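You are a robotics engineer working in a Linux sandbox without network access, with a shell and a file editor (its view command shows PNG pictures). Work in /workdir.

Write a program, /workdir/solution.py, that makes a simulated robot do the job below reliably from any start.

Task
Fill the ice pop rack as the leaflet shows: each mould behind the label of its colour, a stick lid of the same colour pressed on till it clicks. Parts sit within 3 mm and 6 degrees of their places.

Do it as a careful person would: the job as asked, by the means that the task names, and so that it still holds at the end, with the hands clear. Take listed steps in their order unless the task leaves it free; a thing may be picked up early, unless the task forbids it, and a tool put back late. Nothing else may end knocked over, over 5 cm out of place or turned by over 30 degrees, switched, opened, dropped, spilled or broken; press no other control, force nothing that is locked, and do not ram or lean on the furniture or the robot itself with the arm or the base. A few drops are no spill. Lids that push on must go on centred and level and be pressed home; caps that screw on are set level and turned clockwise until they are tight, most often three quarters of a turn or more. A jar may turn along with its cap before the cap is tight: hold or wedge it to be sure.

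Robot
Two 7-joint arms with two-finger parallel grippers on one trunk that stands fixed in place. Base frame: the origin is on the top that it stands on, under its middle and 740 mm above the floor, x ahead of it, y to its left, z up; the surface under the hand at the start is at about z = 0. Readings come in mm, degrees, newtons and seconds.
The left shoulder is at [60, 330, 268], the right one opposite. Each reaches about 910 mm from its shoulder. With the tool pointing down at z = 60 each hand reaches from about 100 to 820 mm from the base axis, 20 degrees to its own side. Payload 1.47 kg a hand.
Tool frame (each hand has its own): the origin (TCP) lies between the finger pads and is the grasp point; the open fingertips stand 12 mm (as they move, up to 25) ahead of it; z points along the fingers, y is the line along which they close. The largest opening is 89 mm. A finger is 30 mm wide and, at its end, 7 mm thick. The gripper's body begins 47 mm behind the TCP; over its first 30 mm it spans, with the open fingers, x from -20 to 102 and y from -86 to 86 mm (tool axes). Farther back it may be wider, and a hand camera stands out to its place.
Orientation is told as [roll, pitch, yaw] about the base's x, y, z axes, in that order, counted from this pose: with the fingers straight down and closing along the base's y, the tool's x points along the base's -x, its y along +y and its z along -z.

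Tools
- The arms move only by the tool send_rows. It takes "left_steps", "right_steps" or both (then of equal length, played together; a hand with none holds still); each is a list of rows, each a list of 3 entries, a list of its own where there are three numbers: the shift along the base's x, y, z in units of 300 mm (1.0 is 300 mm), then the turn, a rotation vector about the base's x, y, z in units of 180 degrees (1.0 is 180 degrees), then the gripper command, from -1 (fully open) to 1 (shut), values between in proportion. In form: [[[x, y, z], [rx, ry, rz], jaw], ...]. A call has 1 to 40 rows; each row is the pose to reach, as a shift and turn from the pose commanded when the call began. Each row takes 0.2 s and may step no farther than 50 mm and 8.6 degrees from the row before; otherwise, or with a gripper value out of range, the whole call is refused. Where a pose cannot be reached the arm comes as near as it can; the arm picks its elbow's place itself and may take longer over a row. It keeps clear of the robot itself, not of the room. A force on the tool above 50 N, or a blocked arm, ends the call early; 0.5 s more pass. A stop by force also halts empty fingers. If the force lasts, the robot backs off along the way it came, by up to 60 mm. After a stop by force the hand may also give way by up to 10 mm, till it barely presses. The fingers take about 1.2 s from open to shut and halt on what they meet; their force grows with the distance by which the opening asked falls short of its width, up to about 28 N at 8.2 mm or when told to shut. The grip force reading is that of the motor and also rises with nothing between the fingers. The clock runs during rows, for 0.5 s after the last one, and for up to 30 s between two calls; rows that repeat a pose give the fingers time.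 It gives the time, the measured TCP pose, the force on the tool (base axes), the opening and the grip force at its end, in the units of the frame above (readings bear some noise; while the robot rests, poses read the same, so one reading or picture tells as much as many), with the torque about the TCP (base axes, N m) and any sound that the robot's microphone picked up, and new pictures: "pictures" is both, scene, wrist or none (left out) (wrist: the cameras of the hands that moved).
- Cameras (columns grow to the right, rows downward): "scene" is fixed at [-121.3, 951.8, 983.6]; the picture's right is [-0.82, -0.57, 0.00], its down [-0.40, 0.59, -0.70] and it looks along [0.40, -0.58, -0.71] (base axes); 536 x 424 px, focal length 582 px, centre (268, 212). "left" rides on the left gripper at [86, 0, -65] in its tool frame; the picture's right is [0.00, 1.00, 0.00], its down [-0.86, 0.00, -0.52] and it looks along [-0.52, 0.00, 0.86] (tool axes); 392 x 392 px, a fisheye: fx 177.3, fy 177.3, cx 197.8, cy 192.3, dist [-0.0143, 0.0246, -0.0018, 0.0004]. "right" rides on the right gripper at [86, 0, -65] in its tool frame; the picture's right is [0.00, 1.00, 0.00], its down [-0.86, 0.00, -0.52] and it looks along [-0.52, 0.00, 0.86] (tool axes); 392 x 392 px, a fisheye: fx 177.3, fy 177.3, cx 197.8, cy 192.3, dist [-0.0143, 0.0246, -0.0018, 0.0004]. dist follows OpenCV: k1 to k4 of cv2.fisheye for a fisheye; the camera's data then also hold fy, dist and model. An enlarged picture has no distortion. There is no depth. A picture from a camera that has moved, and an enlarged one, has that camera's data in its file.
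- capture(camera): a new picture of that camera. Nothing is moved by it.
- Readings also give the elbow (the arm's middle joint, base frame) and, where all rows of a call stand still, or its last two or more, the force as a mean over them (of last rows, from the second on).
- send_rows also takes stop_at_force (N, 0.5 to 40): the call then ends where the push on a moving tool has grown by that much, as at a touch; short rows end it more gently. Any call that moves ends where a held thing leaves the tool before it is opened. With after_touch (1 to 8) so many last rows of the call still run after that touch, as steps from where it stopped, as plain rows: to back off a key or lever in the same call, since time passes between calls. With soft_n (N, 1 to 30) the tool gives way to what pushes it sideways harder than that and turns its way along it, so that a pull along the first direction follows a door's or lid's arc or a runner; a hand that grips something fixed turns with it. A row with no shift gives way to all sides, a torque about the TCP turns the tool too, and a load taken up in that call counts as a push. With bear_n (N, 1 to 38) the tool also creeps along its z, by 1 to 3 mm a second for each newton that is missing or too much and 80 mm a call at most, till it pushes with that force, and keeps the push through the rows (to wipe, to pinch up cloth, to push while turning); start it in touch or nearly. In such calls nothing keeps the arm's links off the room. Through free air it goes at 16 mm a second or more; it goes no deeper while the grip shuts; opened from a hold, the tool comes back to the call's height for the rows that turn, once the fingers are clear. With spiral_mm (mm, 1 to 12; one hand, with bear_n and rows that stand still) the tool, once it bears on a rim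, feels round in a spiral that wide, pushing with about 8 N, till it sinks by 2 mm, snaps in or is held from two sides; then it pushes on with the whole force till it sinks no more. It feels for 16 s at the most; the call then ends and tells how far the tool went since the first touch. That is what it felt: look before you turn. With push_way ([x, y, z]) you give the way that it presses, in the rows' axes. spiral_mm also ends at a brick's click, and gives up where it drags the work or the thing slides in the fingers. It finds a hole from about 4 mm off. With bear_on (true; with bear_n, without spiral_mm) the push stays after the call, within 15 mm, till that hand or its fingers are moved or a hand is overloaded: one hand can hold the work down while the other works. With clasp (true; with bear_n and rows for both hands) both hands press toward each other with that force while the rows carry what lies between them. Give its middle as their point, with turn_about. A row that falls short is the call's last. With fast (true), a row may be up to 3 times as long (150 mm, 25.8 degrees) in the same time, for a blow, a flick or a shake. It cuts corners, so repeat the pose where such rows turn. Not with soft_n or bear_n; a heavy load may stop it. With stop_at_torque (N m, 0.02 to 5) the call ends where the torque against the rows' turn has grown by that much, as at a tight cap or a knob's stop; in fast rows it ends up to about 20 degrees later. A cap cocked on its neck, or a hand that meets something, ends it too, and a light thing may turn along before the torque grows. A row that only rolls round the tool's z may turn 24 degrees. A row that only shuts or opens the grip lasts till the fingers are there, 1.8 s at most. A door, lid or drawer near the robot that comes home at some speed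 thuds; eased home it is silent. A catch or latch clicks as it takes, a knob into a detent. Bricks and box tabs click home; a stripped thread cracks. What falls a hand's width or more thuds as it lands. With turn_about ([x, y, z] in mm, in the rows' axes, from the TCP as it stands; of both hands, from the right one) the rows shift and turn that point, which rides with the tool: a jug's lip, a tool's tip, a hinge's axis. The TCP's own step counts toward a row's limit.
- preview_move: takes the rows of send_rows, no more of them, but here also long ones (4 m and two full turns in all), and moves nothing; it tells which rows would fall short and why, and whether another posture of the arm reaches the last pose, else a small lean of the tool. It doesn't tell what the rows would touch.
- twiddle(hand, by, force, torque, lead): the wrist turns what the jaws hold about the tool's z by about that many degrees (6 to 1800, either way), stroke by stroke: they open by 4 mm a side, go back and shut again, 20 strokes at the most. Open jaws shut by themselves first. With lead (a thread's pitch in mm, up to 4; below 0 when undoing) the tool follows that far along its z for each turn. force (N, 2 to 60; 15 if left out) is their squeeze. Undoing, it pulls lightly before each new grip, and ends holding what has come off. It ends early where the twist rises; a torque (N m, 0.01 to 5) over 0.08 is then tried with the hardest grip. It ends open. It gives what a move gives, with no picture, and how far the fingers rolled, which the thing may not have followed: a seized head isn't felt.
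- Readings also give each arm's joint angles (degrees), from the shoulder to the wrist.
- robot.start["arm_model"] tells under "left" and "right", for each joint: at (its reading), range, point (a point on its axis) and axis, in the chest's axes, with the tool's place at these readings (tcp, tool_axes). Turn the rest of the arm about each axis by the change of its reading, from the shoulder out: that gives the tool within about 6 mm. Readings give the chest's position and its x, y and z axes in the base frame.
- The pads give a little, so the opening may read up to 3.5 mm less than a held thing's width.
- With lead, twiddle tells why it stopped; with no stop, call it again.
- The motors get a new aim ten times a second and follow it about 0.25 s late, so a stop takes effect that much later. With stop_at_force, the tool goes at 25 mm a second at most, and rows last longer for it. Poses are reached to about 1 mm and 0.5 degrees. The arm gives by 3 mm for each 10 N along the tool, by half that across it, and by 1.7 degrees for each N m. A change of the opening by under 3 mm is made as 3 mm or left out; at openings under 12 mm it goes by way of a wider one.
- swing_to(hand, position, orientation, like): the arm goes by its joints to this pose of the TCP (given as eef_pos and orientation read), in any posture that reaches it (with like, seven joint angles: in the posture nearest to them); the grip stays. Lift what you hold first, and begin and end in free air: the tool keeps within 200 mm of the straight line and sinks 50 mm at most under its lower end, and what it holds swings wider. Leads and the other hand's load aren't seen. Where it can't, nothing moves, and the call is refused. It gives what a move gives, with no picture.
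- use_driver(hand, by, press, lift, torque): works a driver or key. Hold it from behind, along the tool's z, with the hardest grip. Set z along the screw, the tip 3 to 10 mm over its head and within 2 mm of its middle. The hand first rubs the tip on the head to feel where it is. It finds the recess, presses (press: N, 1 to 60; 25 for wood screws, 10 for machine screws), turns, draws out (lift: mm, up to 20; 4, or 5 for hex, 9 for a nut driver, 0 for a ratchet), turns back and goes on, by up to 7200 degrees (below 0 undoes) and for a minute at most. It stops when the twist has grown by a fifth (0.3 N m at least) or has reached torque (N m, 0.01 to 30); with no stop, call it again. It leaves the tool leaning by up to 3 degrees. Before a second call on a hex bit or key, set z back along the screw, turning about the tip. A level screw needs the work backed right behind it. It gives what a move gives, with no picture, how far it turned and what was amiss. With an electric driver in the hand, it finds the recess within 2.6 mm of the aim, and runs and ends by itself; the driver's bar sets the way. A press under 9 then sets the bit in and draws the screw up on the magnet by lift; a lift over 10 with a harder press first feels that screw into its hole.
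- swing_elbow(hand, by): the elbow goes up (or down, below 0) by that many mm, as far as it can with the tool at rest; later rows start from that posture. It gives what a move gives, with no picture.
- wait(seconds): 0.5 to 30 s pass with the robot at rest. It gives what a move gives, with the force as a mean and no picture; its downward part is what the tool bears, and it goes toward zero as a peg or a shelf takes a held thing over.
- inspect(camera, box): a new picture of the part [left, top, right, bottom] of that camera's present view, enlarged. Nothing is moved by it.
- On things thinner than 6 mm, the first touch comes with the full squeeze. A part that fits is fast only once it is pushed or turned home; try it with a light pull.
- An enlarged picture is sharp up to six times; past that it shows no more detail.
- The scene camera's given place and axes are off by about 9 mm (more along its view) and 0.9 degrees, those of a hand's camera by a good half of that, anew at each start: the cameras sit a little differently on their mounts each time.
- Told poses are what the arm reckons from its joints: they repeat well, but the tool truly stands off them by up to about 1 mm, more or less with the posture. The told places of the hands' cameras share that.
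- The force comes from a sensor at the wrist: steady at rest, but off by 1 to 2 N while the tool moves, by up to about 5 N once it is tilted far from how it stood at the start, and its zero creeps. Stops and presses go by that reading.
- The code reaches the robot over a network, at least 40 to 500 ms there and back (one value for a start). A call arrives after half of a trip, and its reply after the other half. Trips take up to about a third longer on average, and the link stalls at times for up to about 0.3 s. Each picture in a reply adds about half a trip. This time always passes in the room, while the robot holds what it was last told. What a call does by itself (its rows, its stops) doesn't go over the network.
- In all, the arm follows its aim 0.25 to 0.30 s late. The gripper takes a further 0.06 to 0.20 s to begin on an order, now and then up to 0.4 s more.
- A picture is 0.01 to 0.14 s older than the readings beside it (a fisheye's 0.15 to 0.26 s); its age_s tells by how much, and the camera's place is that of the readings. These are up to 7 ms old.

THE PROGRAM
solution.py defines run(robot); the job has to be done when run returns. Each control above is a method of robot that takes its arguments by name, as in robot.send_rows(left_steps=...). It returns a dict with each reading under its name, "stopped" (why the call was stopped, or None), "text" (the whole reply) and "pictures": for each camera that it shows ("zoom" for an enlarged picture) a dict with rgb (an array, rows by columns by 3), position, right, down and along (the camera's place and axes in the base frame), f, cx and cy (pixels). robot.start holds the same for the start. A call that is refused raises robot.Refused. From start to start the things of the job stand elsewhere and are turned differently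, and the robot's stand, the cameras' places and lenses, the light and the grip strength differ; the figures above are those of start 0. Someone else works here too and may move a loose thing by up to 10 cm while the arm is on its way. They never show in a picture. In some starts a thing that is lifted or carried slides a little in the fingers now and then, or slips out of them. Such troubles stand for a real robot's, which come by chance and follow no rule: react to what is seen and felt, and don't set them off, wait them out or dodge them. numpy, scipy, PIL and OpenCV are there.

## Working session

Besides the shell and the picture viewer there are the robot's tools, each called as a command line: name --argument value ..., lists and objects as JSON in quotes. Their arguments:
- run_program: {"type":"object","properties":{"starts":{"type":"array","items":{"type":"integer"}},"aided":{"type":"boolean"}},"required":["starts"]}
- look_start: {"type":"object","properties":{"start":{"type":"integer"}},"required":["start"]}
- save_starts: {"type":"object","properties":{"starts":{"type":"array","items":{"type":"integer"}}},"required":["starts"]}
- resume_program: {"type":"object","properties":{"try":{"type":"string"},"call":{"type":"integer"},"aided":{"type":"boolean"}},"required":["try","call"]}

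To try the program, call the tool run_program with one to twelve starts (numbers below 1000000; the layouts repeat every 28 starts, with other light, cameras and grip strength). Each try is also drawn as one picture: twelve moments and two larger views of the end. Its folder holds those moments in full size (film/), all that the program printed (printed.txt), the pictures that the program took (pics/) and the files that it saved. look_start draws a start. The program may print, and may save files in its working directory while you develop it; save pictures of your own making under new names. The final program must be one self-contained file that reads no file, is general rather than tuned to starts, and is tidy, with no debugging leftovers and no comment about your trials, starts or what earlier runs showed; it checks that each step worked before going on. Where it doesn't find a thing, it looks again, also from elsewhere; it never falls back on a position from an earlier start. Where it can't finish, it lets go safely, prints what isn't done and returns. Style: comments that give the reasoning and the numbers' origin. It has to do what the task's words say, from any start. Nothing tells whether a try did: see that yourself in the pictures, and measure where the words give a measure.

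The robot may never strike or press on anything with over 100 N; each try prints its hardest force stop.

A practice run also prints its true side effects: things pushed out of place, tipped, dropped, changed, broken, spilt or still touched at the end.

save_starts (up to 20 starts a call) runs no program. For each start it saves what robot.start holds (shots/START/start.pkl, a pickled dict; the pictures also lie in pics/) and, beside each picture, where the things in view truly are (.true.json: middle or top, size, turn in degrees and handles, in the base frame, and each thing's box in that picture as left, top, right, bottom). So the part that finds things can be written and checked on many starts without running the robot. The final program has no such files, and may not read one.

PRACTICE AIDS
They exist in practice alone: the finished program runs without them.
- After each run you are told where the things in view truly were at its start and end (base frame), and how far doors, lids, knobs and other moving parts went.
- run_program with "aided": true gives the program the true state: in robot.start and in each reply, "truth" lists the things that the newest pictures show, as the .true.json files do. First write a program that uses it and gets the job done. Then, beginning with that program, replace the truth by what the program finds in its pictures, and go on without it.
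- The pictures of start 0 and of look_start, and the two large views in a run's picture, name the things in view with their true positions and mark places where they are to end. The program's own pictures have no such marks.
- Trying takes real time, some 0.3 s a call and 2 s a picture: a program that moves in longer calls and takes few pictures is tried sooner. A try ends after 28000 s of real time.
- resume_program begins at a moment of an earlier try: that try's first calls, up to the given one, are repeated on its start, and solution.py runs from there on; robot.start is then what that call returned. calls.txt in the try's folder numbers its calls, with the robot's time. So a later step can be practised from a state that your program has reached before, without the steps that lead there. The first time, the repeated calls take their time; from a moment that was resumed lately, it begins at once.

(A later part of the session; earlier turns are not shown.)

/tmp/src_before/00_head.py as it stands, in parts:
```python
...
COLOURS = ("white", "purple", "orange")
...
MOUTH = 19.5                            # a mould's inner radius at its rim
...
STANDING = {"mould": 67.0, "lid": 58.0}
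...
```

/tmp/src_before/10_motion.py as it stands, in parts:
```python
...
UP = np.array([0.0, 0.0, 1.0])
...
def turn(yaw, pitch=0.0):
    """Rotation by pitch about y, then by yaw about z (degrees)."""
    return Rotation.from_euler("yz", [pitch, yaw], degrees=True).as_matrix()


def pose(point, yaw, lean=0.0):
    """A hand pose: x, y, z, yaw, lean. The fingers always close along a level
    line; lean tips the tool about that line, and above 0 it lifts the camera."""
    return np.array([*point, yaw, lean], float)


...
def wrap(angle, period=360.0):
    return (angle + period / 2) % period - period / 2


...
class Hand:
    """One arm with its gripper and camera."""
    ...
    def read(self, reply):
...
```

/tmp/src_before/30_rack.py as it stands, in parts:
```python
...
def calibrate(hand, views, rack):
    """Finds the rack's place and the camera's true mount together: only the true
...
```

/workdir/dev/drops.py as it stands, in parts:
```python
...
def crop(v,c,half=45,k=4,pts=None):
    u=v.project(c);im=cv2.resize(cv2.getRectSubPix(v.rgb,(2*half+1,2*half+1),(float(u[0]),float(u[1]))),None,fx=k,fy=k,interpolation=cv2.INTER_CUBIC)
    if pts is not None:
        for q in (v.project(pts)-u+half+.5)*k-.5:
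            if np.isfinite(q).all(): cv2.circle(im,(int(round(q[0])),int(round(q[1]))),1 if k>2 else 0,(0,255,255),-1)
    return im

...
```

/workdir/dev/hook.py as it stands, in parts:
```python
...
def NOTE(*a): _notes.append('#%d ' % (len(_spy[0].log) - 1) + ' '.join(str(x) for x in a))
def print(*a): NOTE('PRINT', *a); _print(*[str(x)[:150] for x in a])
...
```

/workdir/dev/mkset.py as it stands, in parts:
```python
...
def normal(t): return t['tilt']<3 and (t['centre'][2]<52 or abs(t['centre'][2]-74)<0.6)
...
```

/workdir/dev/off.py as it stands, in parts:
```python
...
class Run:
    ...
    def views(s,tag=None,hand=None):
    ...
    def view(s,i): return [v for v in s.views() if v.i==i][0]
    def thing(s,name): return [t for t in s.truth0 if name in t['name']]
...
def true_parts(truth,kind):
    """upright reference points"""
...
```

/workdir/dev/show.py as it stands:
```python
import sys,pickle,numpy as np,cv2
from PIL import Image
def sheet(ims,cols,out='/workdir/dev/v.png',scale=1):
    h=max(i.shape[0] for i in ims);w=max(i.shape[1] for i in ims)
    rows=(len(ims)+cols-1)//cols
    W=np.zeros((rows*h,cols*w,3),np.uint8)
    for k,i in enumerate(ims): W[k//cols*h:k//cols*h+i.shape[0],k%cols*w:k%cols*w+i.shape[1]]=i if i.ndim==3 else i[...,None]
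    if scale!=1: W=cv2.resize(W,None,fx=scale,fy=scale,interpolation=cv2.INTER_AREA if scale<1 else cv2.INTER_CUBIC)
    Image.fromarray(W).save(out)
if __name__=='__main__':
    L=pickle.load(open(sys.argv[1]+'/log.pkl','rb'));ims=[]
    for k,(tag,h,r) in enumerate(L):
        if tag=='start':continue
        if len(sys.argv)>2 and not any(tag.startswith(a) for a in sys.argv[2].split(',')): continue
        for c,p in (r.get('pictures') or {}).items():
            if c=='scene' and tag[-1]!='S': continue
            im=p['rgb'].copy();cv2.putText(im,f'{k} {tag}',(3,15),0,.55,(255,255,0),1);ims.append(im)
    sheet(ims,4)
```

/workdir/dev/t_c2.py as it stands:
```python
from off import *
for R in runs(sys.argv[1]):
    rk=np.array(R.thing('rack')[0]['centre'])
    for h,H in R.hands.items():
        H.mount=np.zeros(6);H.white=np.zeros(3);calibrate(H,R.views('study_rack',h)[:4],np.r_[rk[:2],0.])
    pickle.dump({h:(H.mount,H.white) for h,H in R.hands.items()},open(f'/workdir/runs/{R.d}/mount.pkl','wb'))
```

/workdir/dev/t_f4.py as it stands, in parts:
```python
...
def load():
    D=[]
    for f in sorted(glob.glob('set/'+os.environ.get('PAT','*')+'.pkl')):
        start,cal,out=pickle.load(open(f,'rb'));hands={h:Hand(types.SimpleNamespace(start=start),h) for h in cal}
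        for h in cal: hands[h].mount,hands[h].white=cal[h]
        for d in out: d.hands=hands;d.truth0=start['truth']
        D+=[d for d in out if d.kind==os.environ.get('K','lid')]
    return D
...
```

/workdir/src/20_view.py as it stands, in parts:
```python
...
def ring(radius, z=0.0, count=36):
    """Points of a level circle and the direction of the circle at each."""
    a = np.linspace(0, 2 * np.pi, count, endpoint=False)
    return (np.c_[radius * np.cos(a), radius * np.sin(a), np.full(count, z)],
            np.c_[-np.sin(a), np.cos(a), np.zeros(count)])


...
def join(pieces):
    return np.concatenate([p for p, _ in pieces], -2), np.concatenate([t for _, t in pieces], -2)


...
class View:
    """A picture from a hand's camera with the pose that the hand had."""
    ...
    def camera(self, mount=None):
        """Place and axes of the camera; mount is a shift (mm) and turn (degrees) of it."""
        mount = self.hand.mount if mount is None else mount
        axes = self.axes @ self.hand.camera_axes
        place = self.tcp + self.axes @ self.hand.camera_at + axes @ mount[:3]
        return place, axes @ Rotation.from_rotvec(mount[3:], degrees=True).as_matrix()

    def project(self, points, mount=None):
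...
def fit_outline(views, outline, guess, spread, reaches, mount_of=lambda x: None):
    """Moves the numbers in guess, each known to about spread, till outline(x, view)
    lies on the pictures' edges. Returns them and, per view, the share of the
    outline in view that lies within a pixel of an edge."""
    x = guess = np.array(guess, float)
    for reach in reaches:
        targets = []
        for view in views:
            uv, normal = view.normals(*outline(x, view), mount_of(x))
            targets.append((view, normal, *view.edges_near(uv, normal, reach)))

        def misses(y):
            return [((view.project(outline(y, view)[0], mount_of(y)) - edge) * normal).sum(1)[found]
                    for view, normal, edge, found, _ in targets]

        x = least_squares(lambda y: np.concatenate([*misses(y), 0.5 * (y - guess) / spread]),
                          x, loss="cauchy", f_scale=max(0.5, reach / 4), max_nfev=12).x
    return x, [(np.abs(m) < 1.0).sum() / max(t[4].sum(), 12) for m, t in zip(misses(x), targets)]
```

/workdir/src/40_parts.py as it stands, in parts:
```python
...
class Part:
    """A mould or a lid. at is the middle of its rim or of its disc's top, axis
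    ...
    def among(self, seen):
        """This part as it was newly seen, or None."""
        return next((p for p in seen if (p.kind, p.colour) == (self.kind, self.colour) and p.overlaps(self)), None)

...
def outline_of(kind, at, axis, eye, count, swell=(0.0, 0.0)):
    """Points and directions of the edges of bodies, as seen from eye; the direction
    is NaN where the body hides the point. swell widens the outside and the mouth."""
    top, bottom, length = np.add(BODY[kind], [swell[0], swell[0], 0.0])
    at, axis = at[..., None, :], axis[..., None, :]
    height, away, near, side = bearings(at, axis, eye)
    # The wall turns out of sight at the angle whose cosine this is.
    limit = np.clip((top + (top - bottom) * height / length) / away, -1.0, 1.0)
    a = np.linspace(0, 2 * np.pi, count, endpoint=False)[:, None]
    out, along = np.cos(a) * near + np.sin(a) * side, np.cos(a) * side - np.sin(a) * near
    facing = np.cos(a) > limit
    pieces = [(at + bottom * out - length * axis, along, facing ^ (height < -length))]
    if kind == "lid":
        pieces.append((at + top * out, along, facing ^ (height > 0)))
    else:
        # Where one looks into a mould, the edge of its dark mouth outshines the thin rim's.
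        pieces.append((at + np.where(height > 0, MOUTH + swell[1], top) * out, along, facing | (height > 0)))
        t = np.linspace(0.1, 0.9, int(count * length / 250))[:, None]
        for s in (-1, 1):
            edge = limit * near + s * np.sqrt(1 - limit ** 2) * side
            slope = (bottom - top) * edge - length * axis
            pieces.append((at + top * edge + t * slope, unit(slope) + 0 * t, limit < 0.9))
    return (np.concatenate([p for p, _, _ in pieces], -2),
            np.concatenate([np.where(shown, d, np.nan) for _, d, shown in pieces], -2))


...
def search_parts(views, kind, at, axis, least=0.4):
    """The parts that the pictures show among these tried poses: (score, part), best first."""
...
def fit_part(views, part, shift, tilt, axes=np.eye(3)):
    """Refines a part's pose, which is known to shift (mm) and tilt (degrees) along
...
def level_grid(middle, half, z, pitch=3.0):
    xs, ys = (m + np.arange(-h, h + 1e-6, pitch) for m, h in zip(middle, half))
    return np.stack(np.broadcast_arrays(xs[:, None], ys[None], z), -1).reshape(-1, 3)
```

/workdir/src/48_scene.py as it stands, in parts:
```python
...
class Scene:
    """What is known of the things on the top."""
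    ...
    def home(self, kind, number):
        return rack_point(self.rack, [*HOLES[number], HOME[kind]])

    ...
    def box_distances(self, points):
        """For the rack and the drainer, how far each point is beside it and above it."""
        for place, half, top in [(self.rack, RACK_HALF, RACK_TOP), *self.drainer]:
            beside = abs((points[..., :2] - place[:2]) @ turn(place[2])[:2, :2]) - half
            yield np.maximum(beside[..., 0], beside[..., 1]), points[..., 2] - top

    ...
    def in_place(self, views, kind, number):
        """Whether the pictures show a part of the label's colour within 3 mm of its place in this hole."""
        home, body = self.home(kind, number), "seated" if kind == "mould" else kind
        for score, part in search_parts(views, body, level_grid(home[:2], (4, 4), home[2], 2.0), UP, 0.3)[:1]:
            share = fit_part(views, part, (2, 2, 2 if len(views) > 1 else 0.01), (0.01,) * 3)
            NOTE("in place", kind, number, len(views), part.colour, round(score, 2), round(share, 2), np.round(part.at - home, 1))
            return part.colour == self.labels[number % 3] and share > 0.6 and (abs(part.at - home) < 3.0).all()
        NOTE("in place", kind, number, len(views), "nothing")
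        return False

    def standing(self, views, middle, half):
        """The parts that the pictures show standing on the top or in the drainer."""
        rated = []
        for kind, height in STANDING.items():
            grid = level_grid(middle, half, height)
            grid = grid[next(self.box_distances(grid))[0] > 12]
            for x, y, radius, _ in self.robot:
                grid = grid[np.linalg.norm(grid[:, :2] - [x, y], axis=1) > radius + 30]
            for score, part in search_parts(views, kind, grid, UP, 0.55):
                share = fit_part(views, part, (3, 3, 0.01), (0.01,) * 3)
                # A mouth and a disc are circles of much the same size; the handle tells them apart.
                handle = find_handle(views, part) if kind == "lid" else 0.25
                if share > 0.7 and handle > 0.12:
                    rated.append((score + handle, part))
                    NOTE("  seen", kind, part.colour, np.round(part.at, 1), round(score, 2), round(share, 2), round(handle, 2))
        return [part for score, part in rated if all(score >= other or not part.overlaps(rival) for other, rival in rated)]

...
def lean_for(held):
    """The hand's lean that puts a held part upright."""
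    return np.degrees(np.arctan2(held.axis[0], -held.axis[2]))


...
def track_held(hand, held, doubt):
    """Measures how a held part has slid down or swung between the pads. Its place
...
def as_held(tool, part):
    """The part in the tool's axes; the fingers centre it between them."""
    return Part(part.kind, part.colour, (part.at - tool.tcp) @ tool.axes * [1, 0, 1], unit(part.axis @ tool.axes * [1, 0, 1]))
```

View /workdir/dev/v.png

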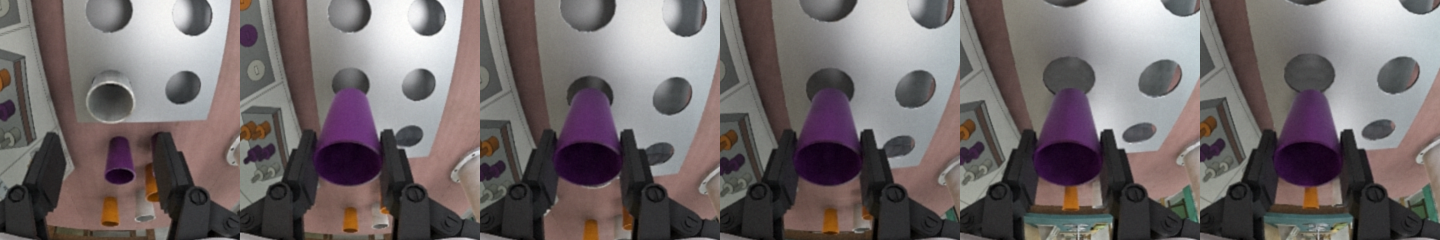

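```bash
cd /workdir/dev && cat > mkheld.py <<'E'
# data set of the pictures of held parts, with the true pose in tool axes
from off import *
N=types.SimpleNamespace;out=[]
for d in sorted(glob.glob('/workdir/runs/'+sys.argv[1])):
    if not os.path.exists(d+'/mount.pkl'): continue
    R=Run(os.path.basename(d));last=R.log[0][2];g=None;start={k:v for k,v in last.items() if k!='truth'};start['pictures']={h:{k:v for k,v in last['pictures'][h].items() if k!='rgb'} for h in('left','right')}
    notes={}
    for l in open(d+'/notes.txt'):
        w=l.split()
        if len(w)>2 and w[1]=='held': notes[int(w[0][1:])]=l.strip()
    for i,(n,k,r,st) in enumerate(R.log):
        if 'left_eef_pos' in r: last=r
        if 'pick' in st[:3] and n=='send_rows': g=i
        for h,p in (r.get('pictures') or {}).items():
            if i in notes and h in R.hands:
                H=R.hands[h];H.read(last);T=[t for t in r.get('truth',[]) if 'mould' in t['name'] or 'lid' in t['name']]
                kind='mould' if H.gap>25 else 'lid';T=[t for t in T if kind in t['name']]
                if not T: continue
                t=min(T,key=lambda t:np.linalg.norm(t['centre']-H.tcp-35*H.axes[:,2]))
                out.append(N(run=R.d,i=i,grasp=g,h=h,p=p,read={k:v for k,v in last.items() if k.startswith(h)},start=start,cal=(H.mount,H.white),kind=kind,t=t,note=notes[i]))
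    del R
pickle.dump(out,open('held.pkl','wb'));print(len(out))
E
cat > t_x.py <<'E'
from off import *
import re
D=pickle.load(open('held.pkl','rb'));rows={}
for d in D:
    H=Hand(types.SimpleNamespace(start=d.start),d.h);H.read(d.read)
    if d.t['tilt']>2: continue
    true=(np.array(d.t['centre'])+[0,0,33 if d.kind=='mould' else 7.8]-H.tcp)@H.axes
    est=np.array(re.findall(r'\[(.*?)\]',d.note)[1].split(),float)
    rows.setdefault((d.run,d.kind),[]).append(est-true)
for kind in('mould','lid'):
    print(kind,' '.join(f"{r[9:]}:{np.median(e,0)[0]:.1f},{np.median(e,0)[2]:.1f}({abs(np.array(e))[:,0].max():.1f})" for (r,k),e in rows.items() if k==kind))
E
export OMP_NUM_THREADS=1 OPENBLAS_NUM_THREADS=1; timeout 250 python3 t_c2.py '016_*' >/dev/null; timeout 100 python3 t_c2.py '020_*' | tail -3;  timeout 200 python3 mkheld.py '0[12][0269]_*'; timeout 60 python3 t_x.py
```

```text
547
mould 1:-0.6,-1.1(2.1) 10:-0.6,-0.8(1.2) 11:-0.8,-1.4(1.6) 13:-0.8,-1.4(1.4) 17:-1.0,-0.8(1.9) 3:-1.3,-1.2(1.9) 4:-0.4,-1.3(2.3) 5:-0.7,-0.7(1.8) 6:-0.4,-0.6(1.2) 7:-0.8,-1.1(2.0) 8:-0.6,-1.0(3.2) 9:-0.8,-1.2(1.5) 26:1.7,-2.6(3.3) 27:-0.3,-1.2(1.7) 28:-0.9,-1.8(2.6) 36:1.5,-3.4(3.2) 43:0.3,-2.3(2.6) 45:0.3,-1.9(1.8) 46:-0.4,-2.3(4.7) 50:1.3,-2.7(2.4) 30:0.6,-2.3(1.5) 31:0.3,-2.4(1.7) 32:0.5,-2.2(1.2) 34:0.1,-2.2(2.3) 35:1.5,-2.6(2.6) 37:-0.2,-1.7(1.4) 38:1.9,-3.4(3.5) 39:1.2,-2.8(2.8) 40:2.8,-3.6(8.4)
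lid 1:-0.3,-0.1(1.3) 10:-0.4,0.2(2.0) 11:0.3,-0.4(1.5) 13:-0.2,-0.2(0.9) 17:-0.3,-0.4(1.2) 3:-1.2,0.4(1.8) 4:-0.1,0.3(0.5) 5:0.1,-0.3(1.4) 6:-0.4,-0.5(2.3) 7:0.8,-0.5(1.3) 8:-0.5,0.5(2.9) 9:-0.2,-0.2(1.5) 26:0.6,-0.1(1.1) 27:-0.2,0.5(0.8) 28:-0.5,0.1(1.5) 36:-0.7,-0.0(2.8) 43:0.1,0.4(1.7) 45:-0.8,-0.1(1.8) 46:-0.5,0.3(1.3) 50:0.3,-0.7(1.6) 30:-0.4,0.3(1.1) 31:-0.3,-0.2(1.0) 32:0.1,0.1(2.0) 34:-0.3,0.0(1.3) 35:0.0,0.0(1.5) 37:-0.4,-0.1(0.6) 38:-0.7,-0.1(1.2) 39:-0.7,0.1(1.9) 40:-0.6,0.0(1.1)
```

```bash
cd /workdir/dev && cat > t_x.py <<'E'
from off import *
D=pickle.load(open('held.pkl','rb'));ims=[]
def view_of(d):
    H=Hand(types.SimpleNamespace(start=d.start),d.h);H.read(d.read);H.mount,H.white=d.cal;H.aim=pose(H.tcp,H.angles[2],H.angles[1]);H.view=View(d.p,H);H.view.rgb=d.p['rgb'];return H
for run,col in (('020_start40','white'),('020_start40','purple'),('020_start40','orange'),('016_start36','purple'),('016_start28','white')):
    d=[d for d in D if d.run==run and d.kind=='mould' and col in d.t['name']][0];H=view_of(d);v=H.view
    at=np.array(d.t['centre'])+[0,0,33.3];P,Dr=outline_of('mould',at,UP,v.camera()[0],48);P=P[np.isfinite(Dr[:,0])]
    u=v.project(at-20*UP);k=3;im=cv2.resize(cv2.getRectSubPix(v.rgb,(101,131),(float(u[0]),float(u[1]))),None,fx=k,fy=k,interpolation=cv2.INTER_CUBIC)
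    im=(255*(im/255.)**0.7).astype(np.uint8)
    for q in (v.project(P)-u+[50.5,65.5])*k-.5: cv2.circle(im,(int(round(q[0])),int(round(q[1]))),1,(0,255,255),-1)
    ims.append(im)
cv2.imwrite('v.png',np.hstack(ims)[...,::-1])
E
timeout 60 python3 t_x.py; grep -n -A22 "def track_held" ../src_v1/*.py | cut -d- -f3- | cut -c1-170
```

```text
../src_v1/50_job.py:266:    def track_held(self, hand, held):
        """Measures how the held part has slid down or swung between the pads."""
        view, level = hand.view, turn(hand.aim[3])
        swings = np.arange(-24.0, 25.0, 3.0) if held.kind == "mould" else np.zeros(1)
        tried = [(slide, swing) for slide in np.arange(-6.0, 25.0, 1.5) for swing in swings]
        frames = np.array([view.axes @ turn(0, swing) for _, swing in tried])
        at = view.tcp + frames @ held.at - np.outer([slide for slide, _ in tried], UP)
        axis = frames @ held.axis
        scores = likeness([view], lambda eye: outline_of(held.kind, at, axis, eye, 28), 8)
        scores *= colour_shares([view], held.kind, at, axis)[:, COLOURS.index(held.colour)] > 0.5
        best = (scores - 0.005 * np.linalg.norm(tried, axis=1)).argmax()
        part = Part(held.kind, held.colour, at[best], axis[best])
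        share = fit_part([view], part, (0.3, 0.3, 4), (0.01, 3 if held.kind == "mould" else 0.01, 0.01), level)
        NOTE("held", np.array(tried[best]), round(scores[best], 2), round(share, 2), np.round((part.at - view.tcp) @ view.axes, 1), np.round(part.axis @ view.axes, 2))
        if scores[best] > 0.35 and share > 0.55:
            held.at, held.axis = (part.at - view.tcp) @ view.axes * [1, 0, 1], unit(part.axis @ view.axes * [1, 0, 1])

    def pose_for(self, held, at, yaw):
        """The hand's pose that holds the part upright at this point."""
        p = pose(at, yaw, np.degrees(np.arctan2(held.axis[0], -held.axis[2])))
        return shifted(p, -axes_of(p) @ held.at)

    def place(self, hand, held, number):
```

View /workdir/dev/v.png

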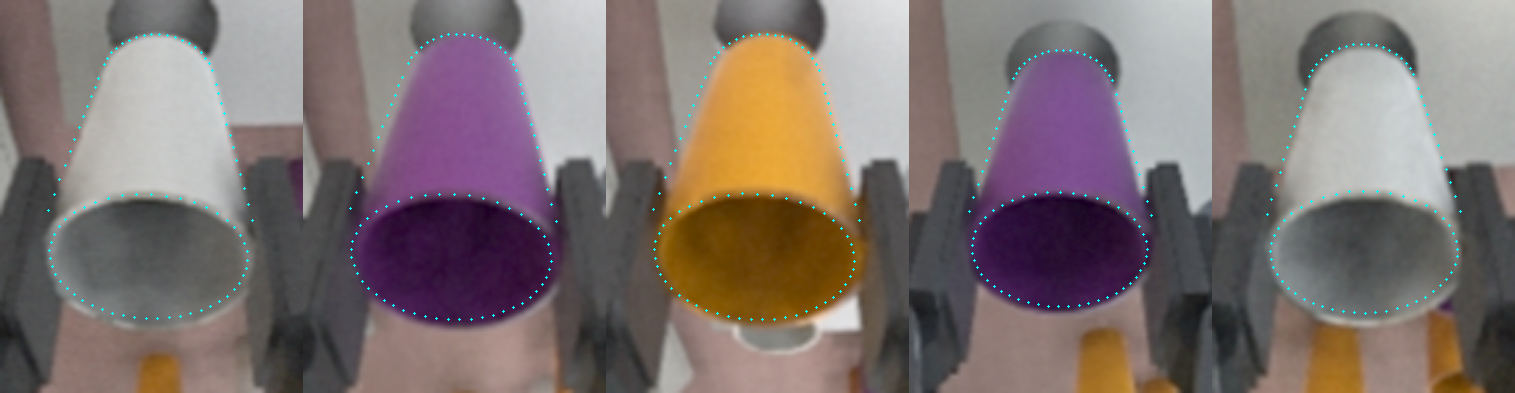

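```bash
cd /workdir/dev && cat > t_held.py <<'E'
from off import *
import off
from multiprocessing import Pool
off.NOTE=lambda *a:None;cv2.setNumThreads(1)
D=[d for d in pickle.load(open('held.pkl','rb')) if d.t['tilt']<=1]
def view_of(d):
    H=Hand(types.SimpleNamespace(start=d.start),d.h);H.read(d.read);H.mount,H.white=d.cal;H.aim=pose(H.tcp,H.angles[2],H.angles[1]);H.view=View(d.p,H);return H
def one(k):
    d=D[k];H=view_of(d);rng=np.random.default_rng(k);true=np.array(d.t['centre'])+[0,0,33.3 if d.kind=='mould' else 7.8]
    held=as_held(H,Part(d.kind,d.t['name'].split()[0],true));held.at[0]+=rng.normal(0,0.7)
    if k%2:
        held.at[2]-=rng.uniform(0,8)
        if d.kind=='mould': T=turn(0,rng.uniform(-10,10));held.at,held.axis=T@held.at,T@held.axis
    for _ in range(3): track_held(H,held,float(os.environ.get('DOUBT',0.3)))
    L=67 if d.kind=='mould' else 8;e=held.at-(true-H.tcp)@H.axes;eb=held.at-L*held.axis-(true-L*UP-H.tcp)@H.axes
    return e[0],e[2],eb[0],lean_for(held)-H.angles[1]
with Pool(2) as P: E=np.array(P.map(one,range(len(D)),8))
for kind in('mould','lid'):
    m=np.array([d.kind==kind for d in D]);e=E[m]
    print(kind,m.sum(),'x,z,bottom x,lean: mean',e.mean(0).round(1),'sd',e.std(0).round(1),'p98',np.percentile(abs(e),98,0).round(1),'max',abs(e).max(0).round(1))
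E
export OMP_NUM_THREADS=1 OPENBLAS_NUM_THREADS=1; echo before; timeout 180 python3 t_held.py
cd ..; python3 - <<'E'
def sub(f,a,b):
    s=open(f).read(); assert s.count(a)==1,(f,a,s.count(a)); open(f,'w').write(s.replace(a,b))
sub('src/20_view.py','''        x = least_squares(lambda y: np.concatenate([*misses(y), 0.5 * (y - guess) / spread]),
                          x, loss="cauchy", f_scale=max(0.5, reach / 4), max_nfev=12).x
''','''        def costs(y):
            # Far misses are other things' edges and count for little; what was known before counts in full.
            scale, miss = max(0.5, reach / 4), np.concatenate(misses(y))
            return np.r_[np.sign(miss) * scale * np.sqrt(np.log1p((miss / scale) ** 2)), 0.5 * (y - guess) / spread]

        x = least_squares(costs, x, x_scale=spread, max_nfev=12).x
''')
E
cd dev; echo gaussian; timeout 180 python3 t_held.py
cd ..; cp src/40_parts.py /tmp/40_mouth.py; python3 - <<'E'
def sub(f,a,b):
    s=open(f).read(); assert s.count(a)==1,(f,a,s.count(a)); open(f,'w').write(s.replace(a,b))
sub('src/40_parts.py','np.where(height > 0, MOUTH + swell[1], top)','np.where((height > 0) & facing, MOUTH + swell[1], top)')
E
cd dev; echo far rim; timeout 180 python3 t_held.py
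```

```text
before
mould 274 x,z,bottom x,lean: mean [-0.1 -1.5  0.8 -0.7] sd [1.  0.9 0.8 0.7] p98 [1.8 3.3 2.2 1.9] max [7.7 7.6 6.  2.6]
lid 225 x,z,bottom x,lean: mean [-0.1 -0.2 -0.1 -0. ] sd [1.1 1.5 1.1 0. ] p98 [3.5 3.6 3.5 0. ] max [7.5 9.4 7.5 0. ]
gaussian
mould 274 x,z,bottom x,lean: mean [-0.  -1.5  0.6 -0.5] sd [0.6 0.7 0.6 0.6] p98 [1.3 3.  1.8 1.6] max [2.1 3.8 2.4 1.9]
lid 225 x,z,bottom x,lean: mean [-0.1 -0.2 -0.1 -0. ] sd [0.9 1.4 0.9 0. ] p98 [2.9 3.4 2.9 0. ] max [6.1 8.3 6.1 0. ]
far rim
mould 274 x,z,bottom x,lean: mean [-0.1 -0.9  0.2 -0.3] sd [0.7 0.9 0.6 0.6] p98 [1.6 2.6 1.7 1.3] max [2.2 3.3 2.1 1.5]
lid 225 x,z,bottom x,lean: mean [-0.1 -0.2 -0.1 -0. ] sd [0.9 1.4 0.9 0. ] p98 [2.9 3.4 2.9 0. ] max [6.1 8.3 6.1 0. ]
```

```bash
cd /workdir/dev && cat >> t_held.py <<'E'
if len(sys.argv)>1:
    from drops import crop
    bad=sorted([k for k,d in enumerate(D) if d.kind=='lid'],key=lambda k:-np.hypot(*E[k,:2]))[:10];ims=[]
    for k in bad:
        d=D[k];H=view_of(d);true=np.array(d.t['centre'])+[0,0,7.8];print(d.run,d.i,k%2,d.t['name'][:6],'lean',H.angles[1],'gap',H.gap,((true-H.tcp)@H.axes).round(1),E[k,:2].round(1))
        H.view.rgb=d.p['rgb'];ims.append(crop(H.view,true,40,3,true+ring(23.5)[0]))
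    cv2.imwrite('v.png',np.hstack(ims[:6])[...,::-1])
E
export OMP_NUM_THREADS=1 OPENBLAS_NUM_THREADS=1; timeout 200 python3 t_held.py v | tail -10
```

```text
012_start11 240 1 purple lean 24.9 gap 6.8 [-9.  -0.5 31.5] [-6.1  8.3]
016_start36 271 1 white  lean 29.5 gap 6.8 [-13.   -0.   31.1] [-5.6  5.9]
020_start40 401 1 white  lean 0.2 gap 6.8 [ 0.6 -0.2 27.5] [ 1.2 -5. ]
020_start38 365 1 white  lean 24.8 gap 6.8 [-10.8   0.1  32.9] [-3.7  3.5]
016_start50 250 1 white  lean 24.8 gap 6.8 [-10.8  -0.4  32.8] [-3.4  2.9]
020_start40 376 1 purple lean 10.1 gap 6.8 [-5.2 -0.2 33.8] [-2.6  2.8]
012_start10 250 0 white  lean 24.8 gap 6.7 [-6.9 -0.2 31.6] [ 1.9 -3.1]
019_start34 547 1 purple lean 9.5 gap 18.8 [-4.2  0.2 34.7] [ 0.3 -3.6]
012_start8 275 1 white  lean 34.8 gap 6.8 [-10.6  -0.2  31.2] [-3.1  1.7]
012_start7 151 1 purple lean 0.1 gap 6.8 [-0.8  0.4 27.6] [-1.1  3.3]
```

View /workdir/dev/v.png

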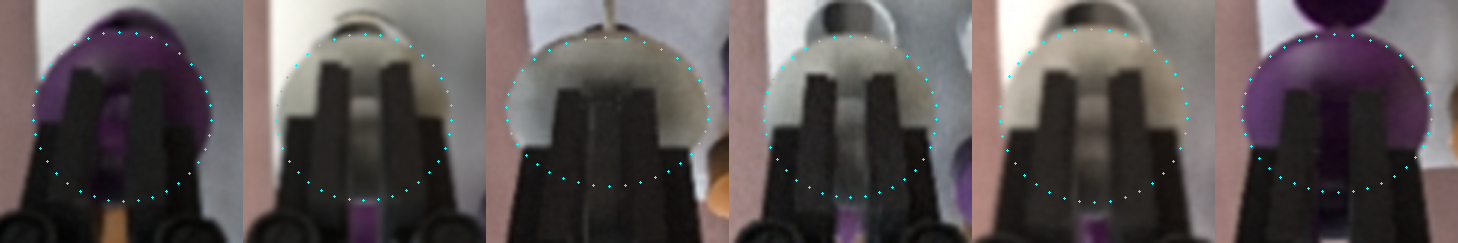

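```bash
cd /workdir/dev && cat > t_st.py <<'E'
from off import *
import off
from multiprocessing import Pool
off.NOTE=lambda *a:None;cv2.setNumThreads(1)
if os.environ.get('OLD'): exec(open('/tmp/40_mouth.py').read(),off.__dict__)
def one(name):
    R=Run(name);rk=R.thing('rack')[0]['centre'];out=[];S=Scene(list(R.hands.values()));S.labels=list(COLOURS)
    for h,H in R.hands.items():
        H.mount=np.zeros(6);H.white=np.zeros(3)
        S.rack=calibrate(H,R.views('study_rack',h)[:4],np.array([rk[0]+5.,rk[1]-4,1.]));out.append(('rack',*(S.rack-[rk[0],rk[1],0]),0))
        V=R.views('survey',h)[:3];seen=S.standing(V,(330,270*H.side),(290,350));kind='mould' if h=='left' else 'lid'
        for c,a,t in true_parts(R.truth0,kind):
            p=Part(kind,c,a).among(seen);out.append(('survey '+kind,*(p.at-a),0) if p else ('miss survey',0,0,0,0))
        out+=[('extra',0,0,0,0)]*(len([p for p in seen if p.kind==kind])-6)
    for v in R.views('aim_at,let_go'):
        if 'look_round' in v.st or 'survey' in v.st: continue
        kind='mould' if v.gap>45 else 'lid';T=[x for x in true_parts(v.truth,kind) if np.linalg.norm(x[1][:2]-v.tcp[:2])<60]
        if not T: continue
        c,a,t=min(T,key=lambda x:np.linalg.norm(x[1][:2]-v.tcp[:2]))
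        if t['tilt']>2: continue
        if 'let_go' in v.st:
            if 'insert' not in v.st: continue
            n=min(range(6),key=lambda n:np.linalg.norm(S.home(kind,n)-a));out.append((('ok ' if S.in_place([v],kind,n) else 'NOT ok ')+kind,0,0,0,0))
        else:
            p=Part(kind,c,a).among(S.standing([v],a[:2],(40,40)));out.append(('near '+kind,*(p.at-a),wrap(p.yaw-t['yaw']-90,180) if kind=='lid' else 0) if p else ('miss near',0,0,0,0))
    return out
with Pool(2) as P: O=sum(P.map(one,[os.path.basename(d) for p in sys.argv[1:] for d in sorted(glob.glob('/workdir/runs/'+p))],1),[])
for k in sorted({o[0] for o in O}):
    e=np.array([o[1:] for o in O if o[0]==k]);print(k,len(e),*(['mean',e.mean(0)[:2].round(1),'sd',e.std(0)[:2].round(1),'max',abs(e).max(0)[:3].round(1)] if e.any() else []),end=' | ')
print()
E
export OMP_NUM_THREADS=1 OPENBLAS_NUM_THREADS=1; timeout 280 python3 t_st.py '016_*' '020_*'; OLD=1 timeout 280 python3 t_st.py '016_*' '020_*'
```

```text
NOT ok lid 3 | miss survey 1 | near lid 75 mean [-0.3 -0.3] sd [0.5 0.6] max [1.4 2.1 0.8] | near mould 74 mean [-0.   0.2] sd [0.6 0.8] max [1.7 2.7 0. ] | ok lid 63 | ok mould 66 | rack 22 mean [-0.2  0. ] sd [0.4 0.4] max [1.  1.  0.4] | survey lid 66 mean [-0.2  0. ] sd [0.7 0.7] max [2.1 1.6 0.8] | survey mould 65 mean [ 0.4 -0.1] sd [0.8 0.7] max [2.2 2.  0. ] | 
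NOT ok lid 3 | NOT ok mould 3 | near lid 75 mean [-0.3 -0.3] sd [0.5 0.6] max [1.4 2.1 0.8] | near mould 74 mean [-0.2  0.9] sd [0.6 0.7] max [2.2 2.7 0. ] | ok lid 63 | ok mould 63 | rack 22 mean [-0.2  0. ] sd [0.4 0.4] max [1.  1.  0.4] | survey lid 66 mean [-0.2  0. ] sd [0.7 0.7] max [2.1 1.6 0.8] | survey mould 66 mean [-0.   0.2] sd [0.8 0.6] max [2.1 1.7 0. ] | 
```

```bash
cd /workdir/dev && cat > t_x.py <<'E'
from off import *
import off
from multiprocessing import Pool
cv2.setNumThreads(1)
def one(name):
    R=Run(name);rk=R.thing('rack')[0]['centre'];S=Scene(list(R.hands.values()));S.rack=np.array([rk[0],rk[1],0.]);out=[]
    V=R.views('survey','left')[:3]
    for c,a,t in true_parts(R.truth0,'mould'):
        F=search_parts(V,'mould',level_grid(a[:2]+1,(9,9),67),UP,0.1);s,p=F[0] if F else (0,None)
        out.append((round(float(s),2),round(float(fit_part(V,p,(3,3,.01),(.01,)*3)),2) if p else 0,name[9:],c,a[:2].astype(int).tolist()))
    return out
with Pool(2) as P: O=sum(P.map(one,[os.path.basename(d) for p in ('016_*','020_*','012_*') for d in sorted(glob.glob('/workdir/runs/'+p))],1),[])
print(len(O),sorted(O)[:5]);print(sorted(O,key=lambda o:o[1])[:5])
E
export OMP_NUM_THREADS=1 OPENBLAS_NUM_THREADS=1; timeout 280 python3 t_x.py
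```

```text
138 [(0.53, 0.88, '43', 'white', [201, 474]), (0.55, 0.82, '17', 'white', [171, 413]), (0.56, 0.89, '27', 'white', [176, 368]), (0.58, 0.77, '9', 'white', [187, 400]), (0.59, 0.83, '28', 'white', [170, 384])]
[(0.58, 0.77, '9', 'white', [187, 400]), (0.83, 0.8, '38', 'white', [372, 272]), (0.71, 0.8, '17', 'white', [350, 373]), (0.55, 0.82, '17', 'white', [171, 413]), (0.67, 0.82, '6', 'white', [268, 353])]
```

```bash
cd /workdir/dev && cat > t_x.py <<'E'
from off import *
import off
from multiprocessing import Pool
cv2.setNumThreads(1);off.NOTE=lambda *a:None
def one(name):
    R=Run(name);rk=R.thing('rack')[0]['centre'];S=Scene(list(R.hands.values()));S.rack=np.array([rk[0],rk[1],0.]);out=[]
    for h,H in R.hands.items():
        V=R.views('survey',h)[:3];T=[a for k in STANDING for c,a,t in true_parts(R.truth0,k)]
        for kind,height in STANDING.items():
            grid=level_grid((330,270*H.side),(290,350),height);grid=grid[next(S.box_distances(grid))[0]>12]
            for x,y,r,_ in S.robot: grid=grid[np.linalg.norm(grid[:,:2]-[x,y],axis=1)>r+30]
            for s,p in search_parts(V,kind,grid,UP,0.35):
                d=min(np.linalg.norm(a-p.at) for a in T)
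                if d>30 or d<8 and kind=='lid' and h=='right': out.append((d>30,round(float(s),2),round(float(fit_part(V,p,(3,3,.01),(.01,)*3)),2),name[9:],kind,p.colour,p.at[:2].astype(int).tolist()))
    return out
with Pool(2) as P: O=sum(P.map(one,[os.path.basename(d) for p in ('016_*','020_*','012_*') for d in sorted(glob.glob('/workdir/runs/'+p))],1),[])
print('false',[o[1:] for o in sorted(O)[::-1] if o[0]][:8]);print('true lids',[o[1:] for o in sorted(O) if not o[0]][:4])
E
export OMP_NUM_THREADS=1 OPENBLAS_NUM_THREADS=1; timeout 500 python3 t_x.py
```

```text
false [(0.62, 0.57, '46', 'mould', 'white', [568, -126]), (0.6, 0.46, '43', 'mould', 'white', [581, -39]), (0.6, 0.42, '26', 'mould', 'white', [555, -105]), (0.59, 0.55, '13', 'mould', 'white', [583, -118]), (0.58, 0.61, '4', 'mould', 'white', [575, -157]), (0.56, 0.53, '9', 'mould', 'white', [588, -52]), (0.55, 0.55, '28', 'mould', 'white', [523, 8]), (0.54, 0.5, '46', 'mould', 'white', [560, -20])]
true lids [(0.62, 0.88, '17', 'lid', 'white', [106, -211]), (0.62, 0.88, '45', 'lid', 'white', [106, -210]), (0.68, 0.9, '3', 'lid', 'white', [159, -208]), (0.69, 0.94, '43', 'lid', 'white', [240, -240])]
```

```bash
cd /workdir/dev && sed -i '$d' t_x.py && echo "print('false',[o[1:] for o in sorted(O,key=lambda o:-o[1]-o[2]) if o[0]][:6])" >> t_x.py; export OMP_NUM_THREADS=1 OPENBLAS_NUM_THREADS=1; timeout 500 python3 t_x.py
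```

```text
false [(0.46, 0.76, '27', 'lid', 'white', [599, 260]), (0.62, 0.57, '46', 'mould', 'white', [568, -126]), (0.4, 0.79, '1', 'lid', 'white', [511, 154]), (0.58, 0.61, '4', 'mould', 'white', [575, -157]), (0.45, 0.72, '38', 'lid', 'white', [479, 144]), (0.46, 0.69, '50', 'lid', 'white', [434, -3])]
```

```bash
cd /workdir && python3 - <<'E'
def sub(f,a,b):
    s=open(f).read(); assert s.count(a)==1,(f,a,s.count(a)); open(f,'w').write(s.replace(a,b))
S='src/48_scene.py';J='src/50_job.py';P='src/40_parts.py'
sub(S,'search_parts(views, kind, grid, UP, 0.55)','search_parts(views, kind, grid, UP, 0.45)')
sub(S,'''                if share > 0.7 and handle > 0.12:
''','''                # The leaflet's pictures of parts fit worse: there the two add up to 1.2 at most.
                if share > 0.7 and score + share > 1.3 and handle > 0.12:
''')
sub(P,"# Where one looks into a mould, the edge of its dark mouth outshines the thin rim's.","# On the near side of a mould's thin rim, the edge that shows is that of its dark mouth.")
sub(S,'for score, part in search_parts(views, body, level_grid(home[:2], (4, 4), home[2], 2.0), UP, 0.3)[:1]:','for _, part in search_parts(views, body, level_grid(home[:2], (4, 4), home[2], 2.0), UP, 0.3)[:1]:')
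sub(S,'part.colour, round(score, 2), round(share, 2), np.round(part.at - home, 1))','part.colour, round(_, 2), round(share, 2), np.round(part.at - home, 1))')
s=open('src/00_head.py').read()
open('src/00_head.py','w').write('''"""Fills the ice pop rack: six moulds behind the labels of their colours, then six lids clicked on.

Everything is found with the hand cameras, by matching the outlines of the things to the
edges in the pictures. Each camera is first calibrated on the empty rack. A part is looked
at from near by before it is taken, again in the fingers over its hole, and once more in
its place; the last stretch of each move stops at a light touch. A part that has been
moved or has fallen is searched for, set upright and then placed like the others.

Lengths are in mm and angles in degrees, in the base frame unless said otherwise.
"""
'''+s+'\n\n')
E
cat > dev/final.sh <<'E'
#!/bin/bash
cd /workdir; cat src/*.py | grep -v '^ *NOTE(' | python3 -c "
import sys,re
s=sys.stdin.read()
s=re.sub(r'\n+(# -{20,} [^\n]*)\n+',r'\n\n\n\1\n\n',s)
sys.stdout.write(s)" > solution.py; python3 -m py_compile solution.py && wc solution.py; grep -c NOTE solution.py
E
chmod +x dev/final.sh; dev/final.sh; python3 - <<'E'
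import ast,re,collections
s=open('/workdir/solution.py').read();t=ast.parse(s)
names=collections.Counter(re.findall(r'[A-Za-z_]\w*',s))
for n in ast.walk(t):
    if isinstance(n,(ast.FunctionDef,ast.ClassDef)) and names[n.name]<2: print('unused def',n.name)
    if isinstance(n,ast.FunctionDef):
        st={x.id for x in ast.walk(n) if isinstance(x,ast.Name) and isinstance(x.ctx,ast.Store)}|{a.arg for a in n.args.args};ld={x.id for x in ast.walk(n) if isinstance(x,ast.Name) and isinstance(x.ctx,ast.Load)}
        if st-ld-{'_','self'}: print(n.name,st-ld-{'_','self'})
for n in t.body:
    if isinstance(n,ast.Assign):
        for x in ast.walk(n.targets[0]):
            if isinstance(x,ast.Name) and names[x.id]<2: print('unused',x.id)
print('long lines',[(i+1,len(l)) for i,l in enumerate(s.split('\n')) if len(l)>124])
E
cat src/*.py dev/hook.py dev/drop.py > /tmp/drop_build.py
```

```text
 1483 10026 77695 solution.py
0
unused def __str__
long lines [(888, 133), (950, 132), (986, 126), (1174, 125), (1352, 129), (1468, 131), (1469, 127)]
```

run_program --starts '[101,114,127,140]'

```text
start 101: the program ran to its end; ended at 689 s after 281 calls; force stops 0; side effects: none; picture: runs/021_start101/film.png
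truly, at the start (base frame, mm): white ice pop mould middle [350.0, 373.0, 34.0], turned 110.0 degrees; white ice pop mould middle [171.0, 413.0, 34.0], turned -84.0 degrees; purple ice pop mould middle [251.0, 269.0, 34.0], turned -59.0 degrees; purple ice pop mould middle [347.0, 283.0, 34.0], turned -102.0 degrees; orange ice pop mould middle [153.0, 263.0, 34.0], turned -100.0 degrees; orange ice pop mould middle [264.0, 491.0, 34.0], turned -92.0 degrees; white stick lid middle [109.0, -211.0, 51.0], turned -98.0 degrees; white stick lid middle [201.0, -93.0, 51.0], turned -98.0 degrees; purple stick lid middle [183.0, -221.0, 51.0], turned -98.0 degrees; purple stick lid middle [118.0, -147.0, 51.0], turned -98.0 degrees; orange stick lid middle [127.0, -82.0, 51.0], turned -98.0 degrees; orange stick lid middle [192.0, -157.0, 51.0], turned -98.0 degrees; leaflet middle [537.0, 122.0, 133.0], turned -103.0 degrees; ice pop rack middle [260.0, 100.0, 25.0], turned -90.0 degrees; stick drainer middle [155.0, -152.0, 27.0], turned -98.0 degrees
truly, at the end (base frame, mm): white ice pop mould middle [299.0, 178.0, 43.0], turned 118.0 degrees; white ice pop mould middle [221.0, 177.0, 43.0], turned -169.0 degrees; purple ice pop mould middle [221.0, 100.0, 43.0], turned -93.0 degrees; purple ice pop mould middle [299.0, 100.0, 43.0], turned -99.0 degrees; orange ice pop mould middle [221.0, 21.0, 43.0], turned -154.0 degrees; orange ice pop mould middle [299.0, 22.0, 43.0], turned -94.0 degrees; white stick lid middle [221.0, 177.0, 74.0], turned -90.0 degrees; white stick lid middle [299.0, 178.0, 74.0], turned -90.0 degrees; purple stick lid middle [221.0, 100.0, 74.0], turned -90.0 degrees; purple stick lid middle [299.0, 100.0, 74.0], turned -90.0 degrees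; orange stick lid middle [299.0, 22.0, 74.0], turned -90.0 degrees; orange stick lid middle [221.0, 21.0, 74.0], turned -90.0 degrees; stick drainer middle [155.0, -152.0, 27.0], turned -98.0 degrees
all done: six moulds are in place with their lids clicked on

start 114: the program ran to its end; ended at 637 s after 278 calls; force stops 0; side effects: none; picture: runs/021_start114/film.png
truly, at the start (base frame, mm): white ice pop mould middle [424.0, 280.0, 34.0], turned -107.0 degrees; white ice pop mould middle [217.0, 347.0, 34.0], turned -6.0 degrees; purple ice pop mould middle [279.0, 187.0, 34.0], turned -86.0 degrees; purple ice pop mould middle [361.0, 170.0, 34.0], turned -112.0 degrees; orange ice pop mould middle [189.0, 236.0, 34.0], turned -54.0 degrees; orange ice pop mould middle [287.0, 384.0, 34.0], turned -120.0 degrees; white stick lid middle [243.0, -313.0, 51.0], turned -93.0 degrees; white stick lid middle [324.0, -187.0, 51.0], turned -93.0 degrees; purple stick lid middle [318.0, -317.0, 51.0], turned -93.0 degrees; purple stick lid middle [246.0, -248.0, 51.0], turned -93.0 degrees; orange stick lid middle [249.0, -183.0, 51.0], turned -93.0 degrees; orange stick lid middle [321.0, -252.0, 51.0], turned -93.0 degrees; stick drainer middle [283.0, -250.0, 27.0], turned -93.0 degrees; ice pop rack middle [310.0, 0.0, 25.0], turned -90.0 degrees; leaflet middle [673.0, 8.0, 133.0], turned -100.0 degrees
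truly, at the end (base frame, mm): white ice pop mould middle [349.0, 78.0, 43.0], turned -108.0 degrees; white ice pop mould middle [271.0, 77.0, 43.0], turned 36.0 degrees; purple ice pop mould middle [270.0, 0.0, 43.0], turned -98.0 degrees; purple ice pop mould middle [348.0, 0.0, 43.0], turned -106.0 degrees; orange ice pop mould middle [271.0, -79.0, 43.0], turned -71.0 degrees; orange ice pop mould middle [349.0, -78.0, 43.0], turned -117.0 degrees; white stick lid middle [271.0, 77.0, 74.0], turned -90.0 degrees; white stick lid middle [349.0, 78.0, 74.0], turned -90.0 degrees; purple stick lid middle [270.0, 0.0, 74.0], turned -90.0 degrees; orange stick lid middle [271.0, -79.0, 74.0], turned -90.0 degrees; orange stick lid middle [349.0, -78.0, 74.0], turned -90.0 degrees; stick drainer middle [282.0, -250.0, 27.0], turned -93.0 degrees
the purple mould is no longer where it was; trying again
all done: six moulds are in place with their lids clicked on

start 127: the program ran to its end; ended at 812 s after 304 calls; force stops 0; side effects: none; picture: runs/021_start127/film.png
truly, at the start (base frame, mm): white ice pop mould middle [348.0, 372.0, 34.0], turned -103.0 degrees; white ice pop mould middle [201.0, 474.0, 34.0], turned -98.0 degrees; purple ice pop mould middle [247.0, 309.0, 34.0], turned -103.0 degrees; purple ice pop mould middle [328.0, 300.0, 34.0], turned -59.0 degrees; orange ice pop mould middle [213.0, 405.0, 34.0], turned -103.0 degrees; orange ice pop mould middle [295.0, 475.0, 34.0], turned -62.0 degrees; white stick lid middle [242.0, -240.0, 51.0], turned -67.0 degrees; white stick lid middle [261.0, -91.0, 51.0], turned -67.0 degrees; purple stick lid middle [311.0, -211.0, 51.0], turned -67.0 degrees; purple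 stick lid middle [217.0, -180.0, 51.0], turned -67.0 degrees; orange stick lid middle [192.0, -120.0, 51.0], turned -67.0 degrees; orange stick lid middle [286.0, -151.0, 51.0], turned -67.0 degrees; stick drainer middle [251.0, -166.0, 27.0], turned -67.0 degrees; leaflet middle [572.0, 141.0, 133.0], turned -73.0 degrees; ice pop rack middle [310.0, 100.0, 25.0], turned -90.0 degrees
truly, at the end (base frame, mm): white ice pop mould middle [348.0, 178.0, 43.0], turned -105.0 degrees; white ice pop mould middle [270.0, 178.0, 43.0], turned -116.0 degrees; purple ice pop mould middle [271.0, 99.0, 43.0], turned -133.0 degrees; purple ice pop mould middle [349.0, 100.0, 43.0], turned -64.0 degrees; orange ice pop mould middle [271.0, 21.0, 43.0], turned 162.0 degrees; orange ice pop mould middle [349.0, 22.0, 43.0], turned -66.0 degrees; white stick lid middle [270.0, 178.0, 74.0], turned -89.0 degrees; white stick lid middle [348.0, 178.0, 74.0], turned -90.0 degrees; purple stick lid middle [349.0, 100.0, 74.0], turned -89.0 degrees; purple stick lid middle [271.0, 99.0, 74.0], turned -90.0 degrees; orange stick lid middle [271.0, 21.0, 74.0], turned -90.0 degrees; orange stick lid middle [349.0, 22.0, 74.0], turned -89.0 degrees; stick drainer middle [252.0, -166.0, 27.0], turned -68.0 degrees
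the white mould isn't between the fingers; trying again
the white mould is no longer where it was; trying again
all done: six moulds are in place with their lids clicked on

start 140: the program ran to its end; ended at 1146 s after 427 calls; force stops 0; side effects: none; picture: runs/021_start140/film.png
truly, at the start (base frame, mm): white ice pop mould middle [446.0, 453.0, 34.0], turned -86.0 degrees; white ice pop mould middle [170.0, 384.0, 34.0], turned -80.0 degrees; purple ice pop mould middle [296.0, 327.0, 34.0], turned -2.0 degrees; purple ice pop mould middle [431.0, 372.0, 34.0], turned -82.0 degrees; orange ice pop mould middle [286.0, 421.0, 34.0], turned -53.0 degrees; orange ice pop mould middle [361.0, 467.0, 34.0], turned -97.0 degrees; white stick lid middle [388.0, -238.0, 51.0], turned -65.0 degrees; white stick lid middle [400.0, -89.0, 51.0], turned -65.0 degrees; purple stick lid middle [456.0, -206.0, 51.0], turned -65.0 degrees; purple stick lid middle [360.0, -180.0, 51.0], turned -65.0 degrees; orange stick lid middle [332.0, -121.0, 51.0], turned -65.0 degrees; orange stick lid middle [428.0, -147.0, 51.0], turned -65.0 degrees; leaflet middle [575.0, 186.0, 133.0], turned -91.0 degrees; stick drainer middle [394.0, -164.0, 27.0], turned -65.0 degrees; ice pop rack middle [310.0, 150.0, 25.0], turned -90.0 degrees
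truly, at the end (base frame, mm): white ice pop mould middle [270.0, 228.0, 43.0], turned -90.0 degrees; white ice pop mould middle [349.0, 228.0, 43.0], turned 166.0 degrees; purple ice pop mould middle [270.0, 150.0, 43.0], turned -9.0 degrees; purple ice pop mould middle [349.0, 150.0, 43.0], turned -74.0 degrees; orange ice pop mould middle [271.0, 72.0, 43.0], turned -46.0 degrees; orange ice pop mould middle [349.0, 71.0, 43.0], turned -104.0 degrees; white stick lid middle [349.0, 228.0, 74.0], turned -90.0 degrees; white stick lid middle [270.0, 228.0, 74.0], turned -90.0 degrees; purple stick lid middle [270.0, 150.0, 74.0], turned -90.0 degrees; purple stick lid middle [349.0, 150.0, 74.0], turned -90.0 degrees; orange stick lid middle [349.0, 71.0, 74.0], turned -90.0 degrees; orange stick lid middle [271.0, 72.0, 74.0], turned -90.0 degrees; stick drainer middle [392.0, -164.0, 27.0], turned -65.0 degrees; ice pop rack middle [310.0, 150.0, 25.0], turned -90.0 degrees
the white mould doesn't sit in its place; trying again
all done: six moulds are in place with their lids clicked on
```

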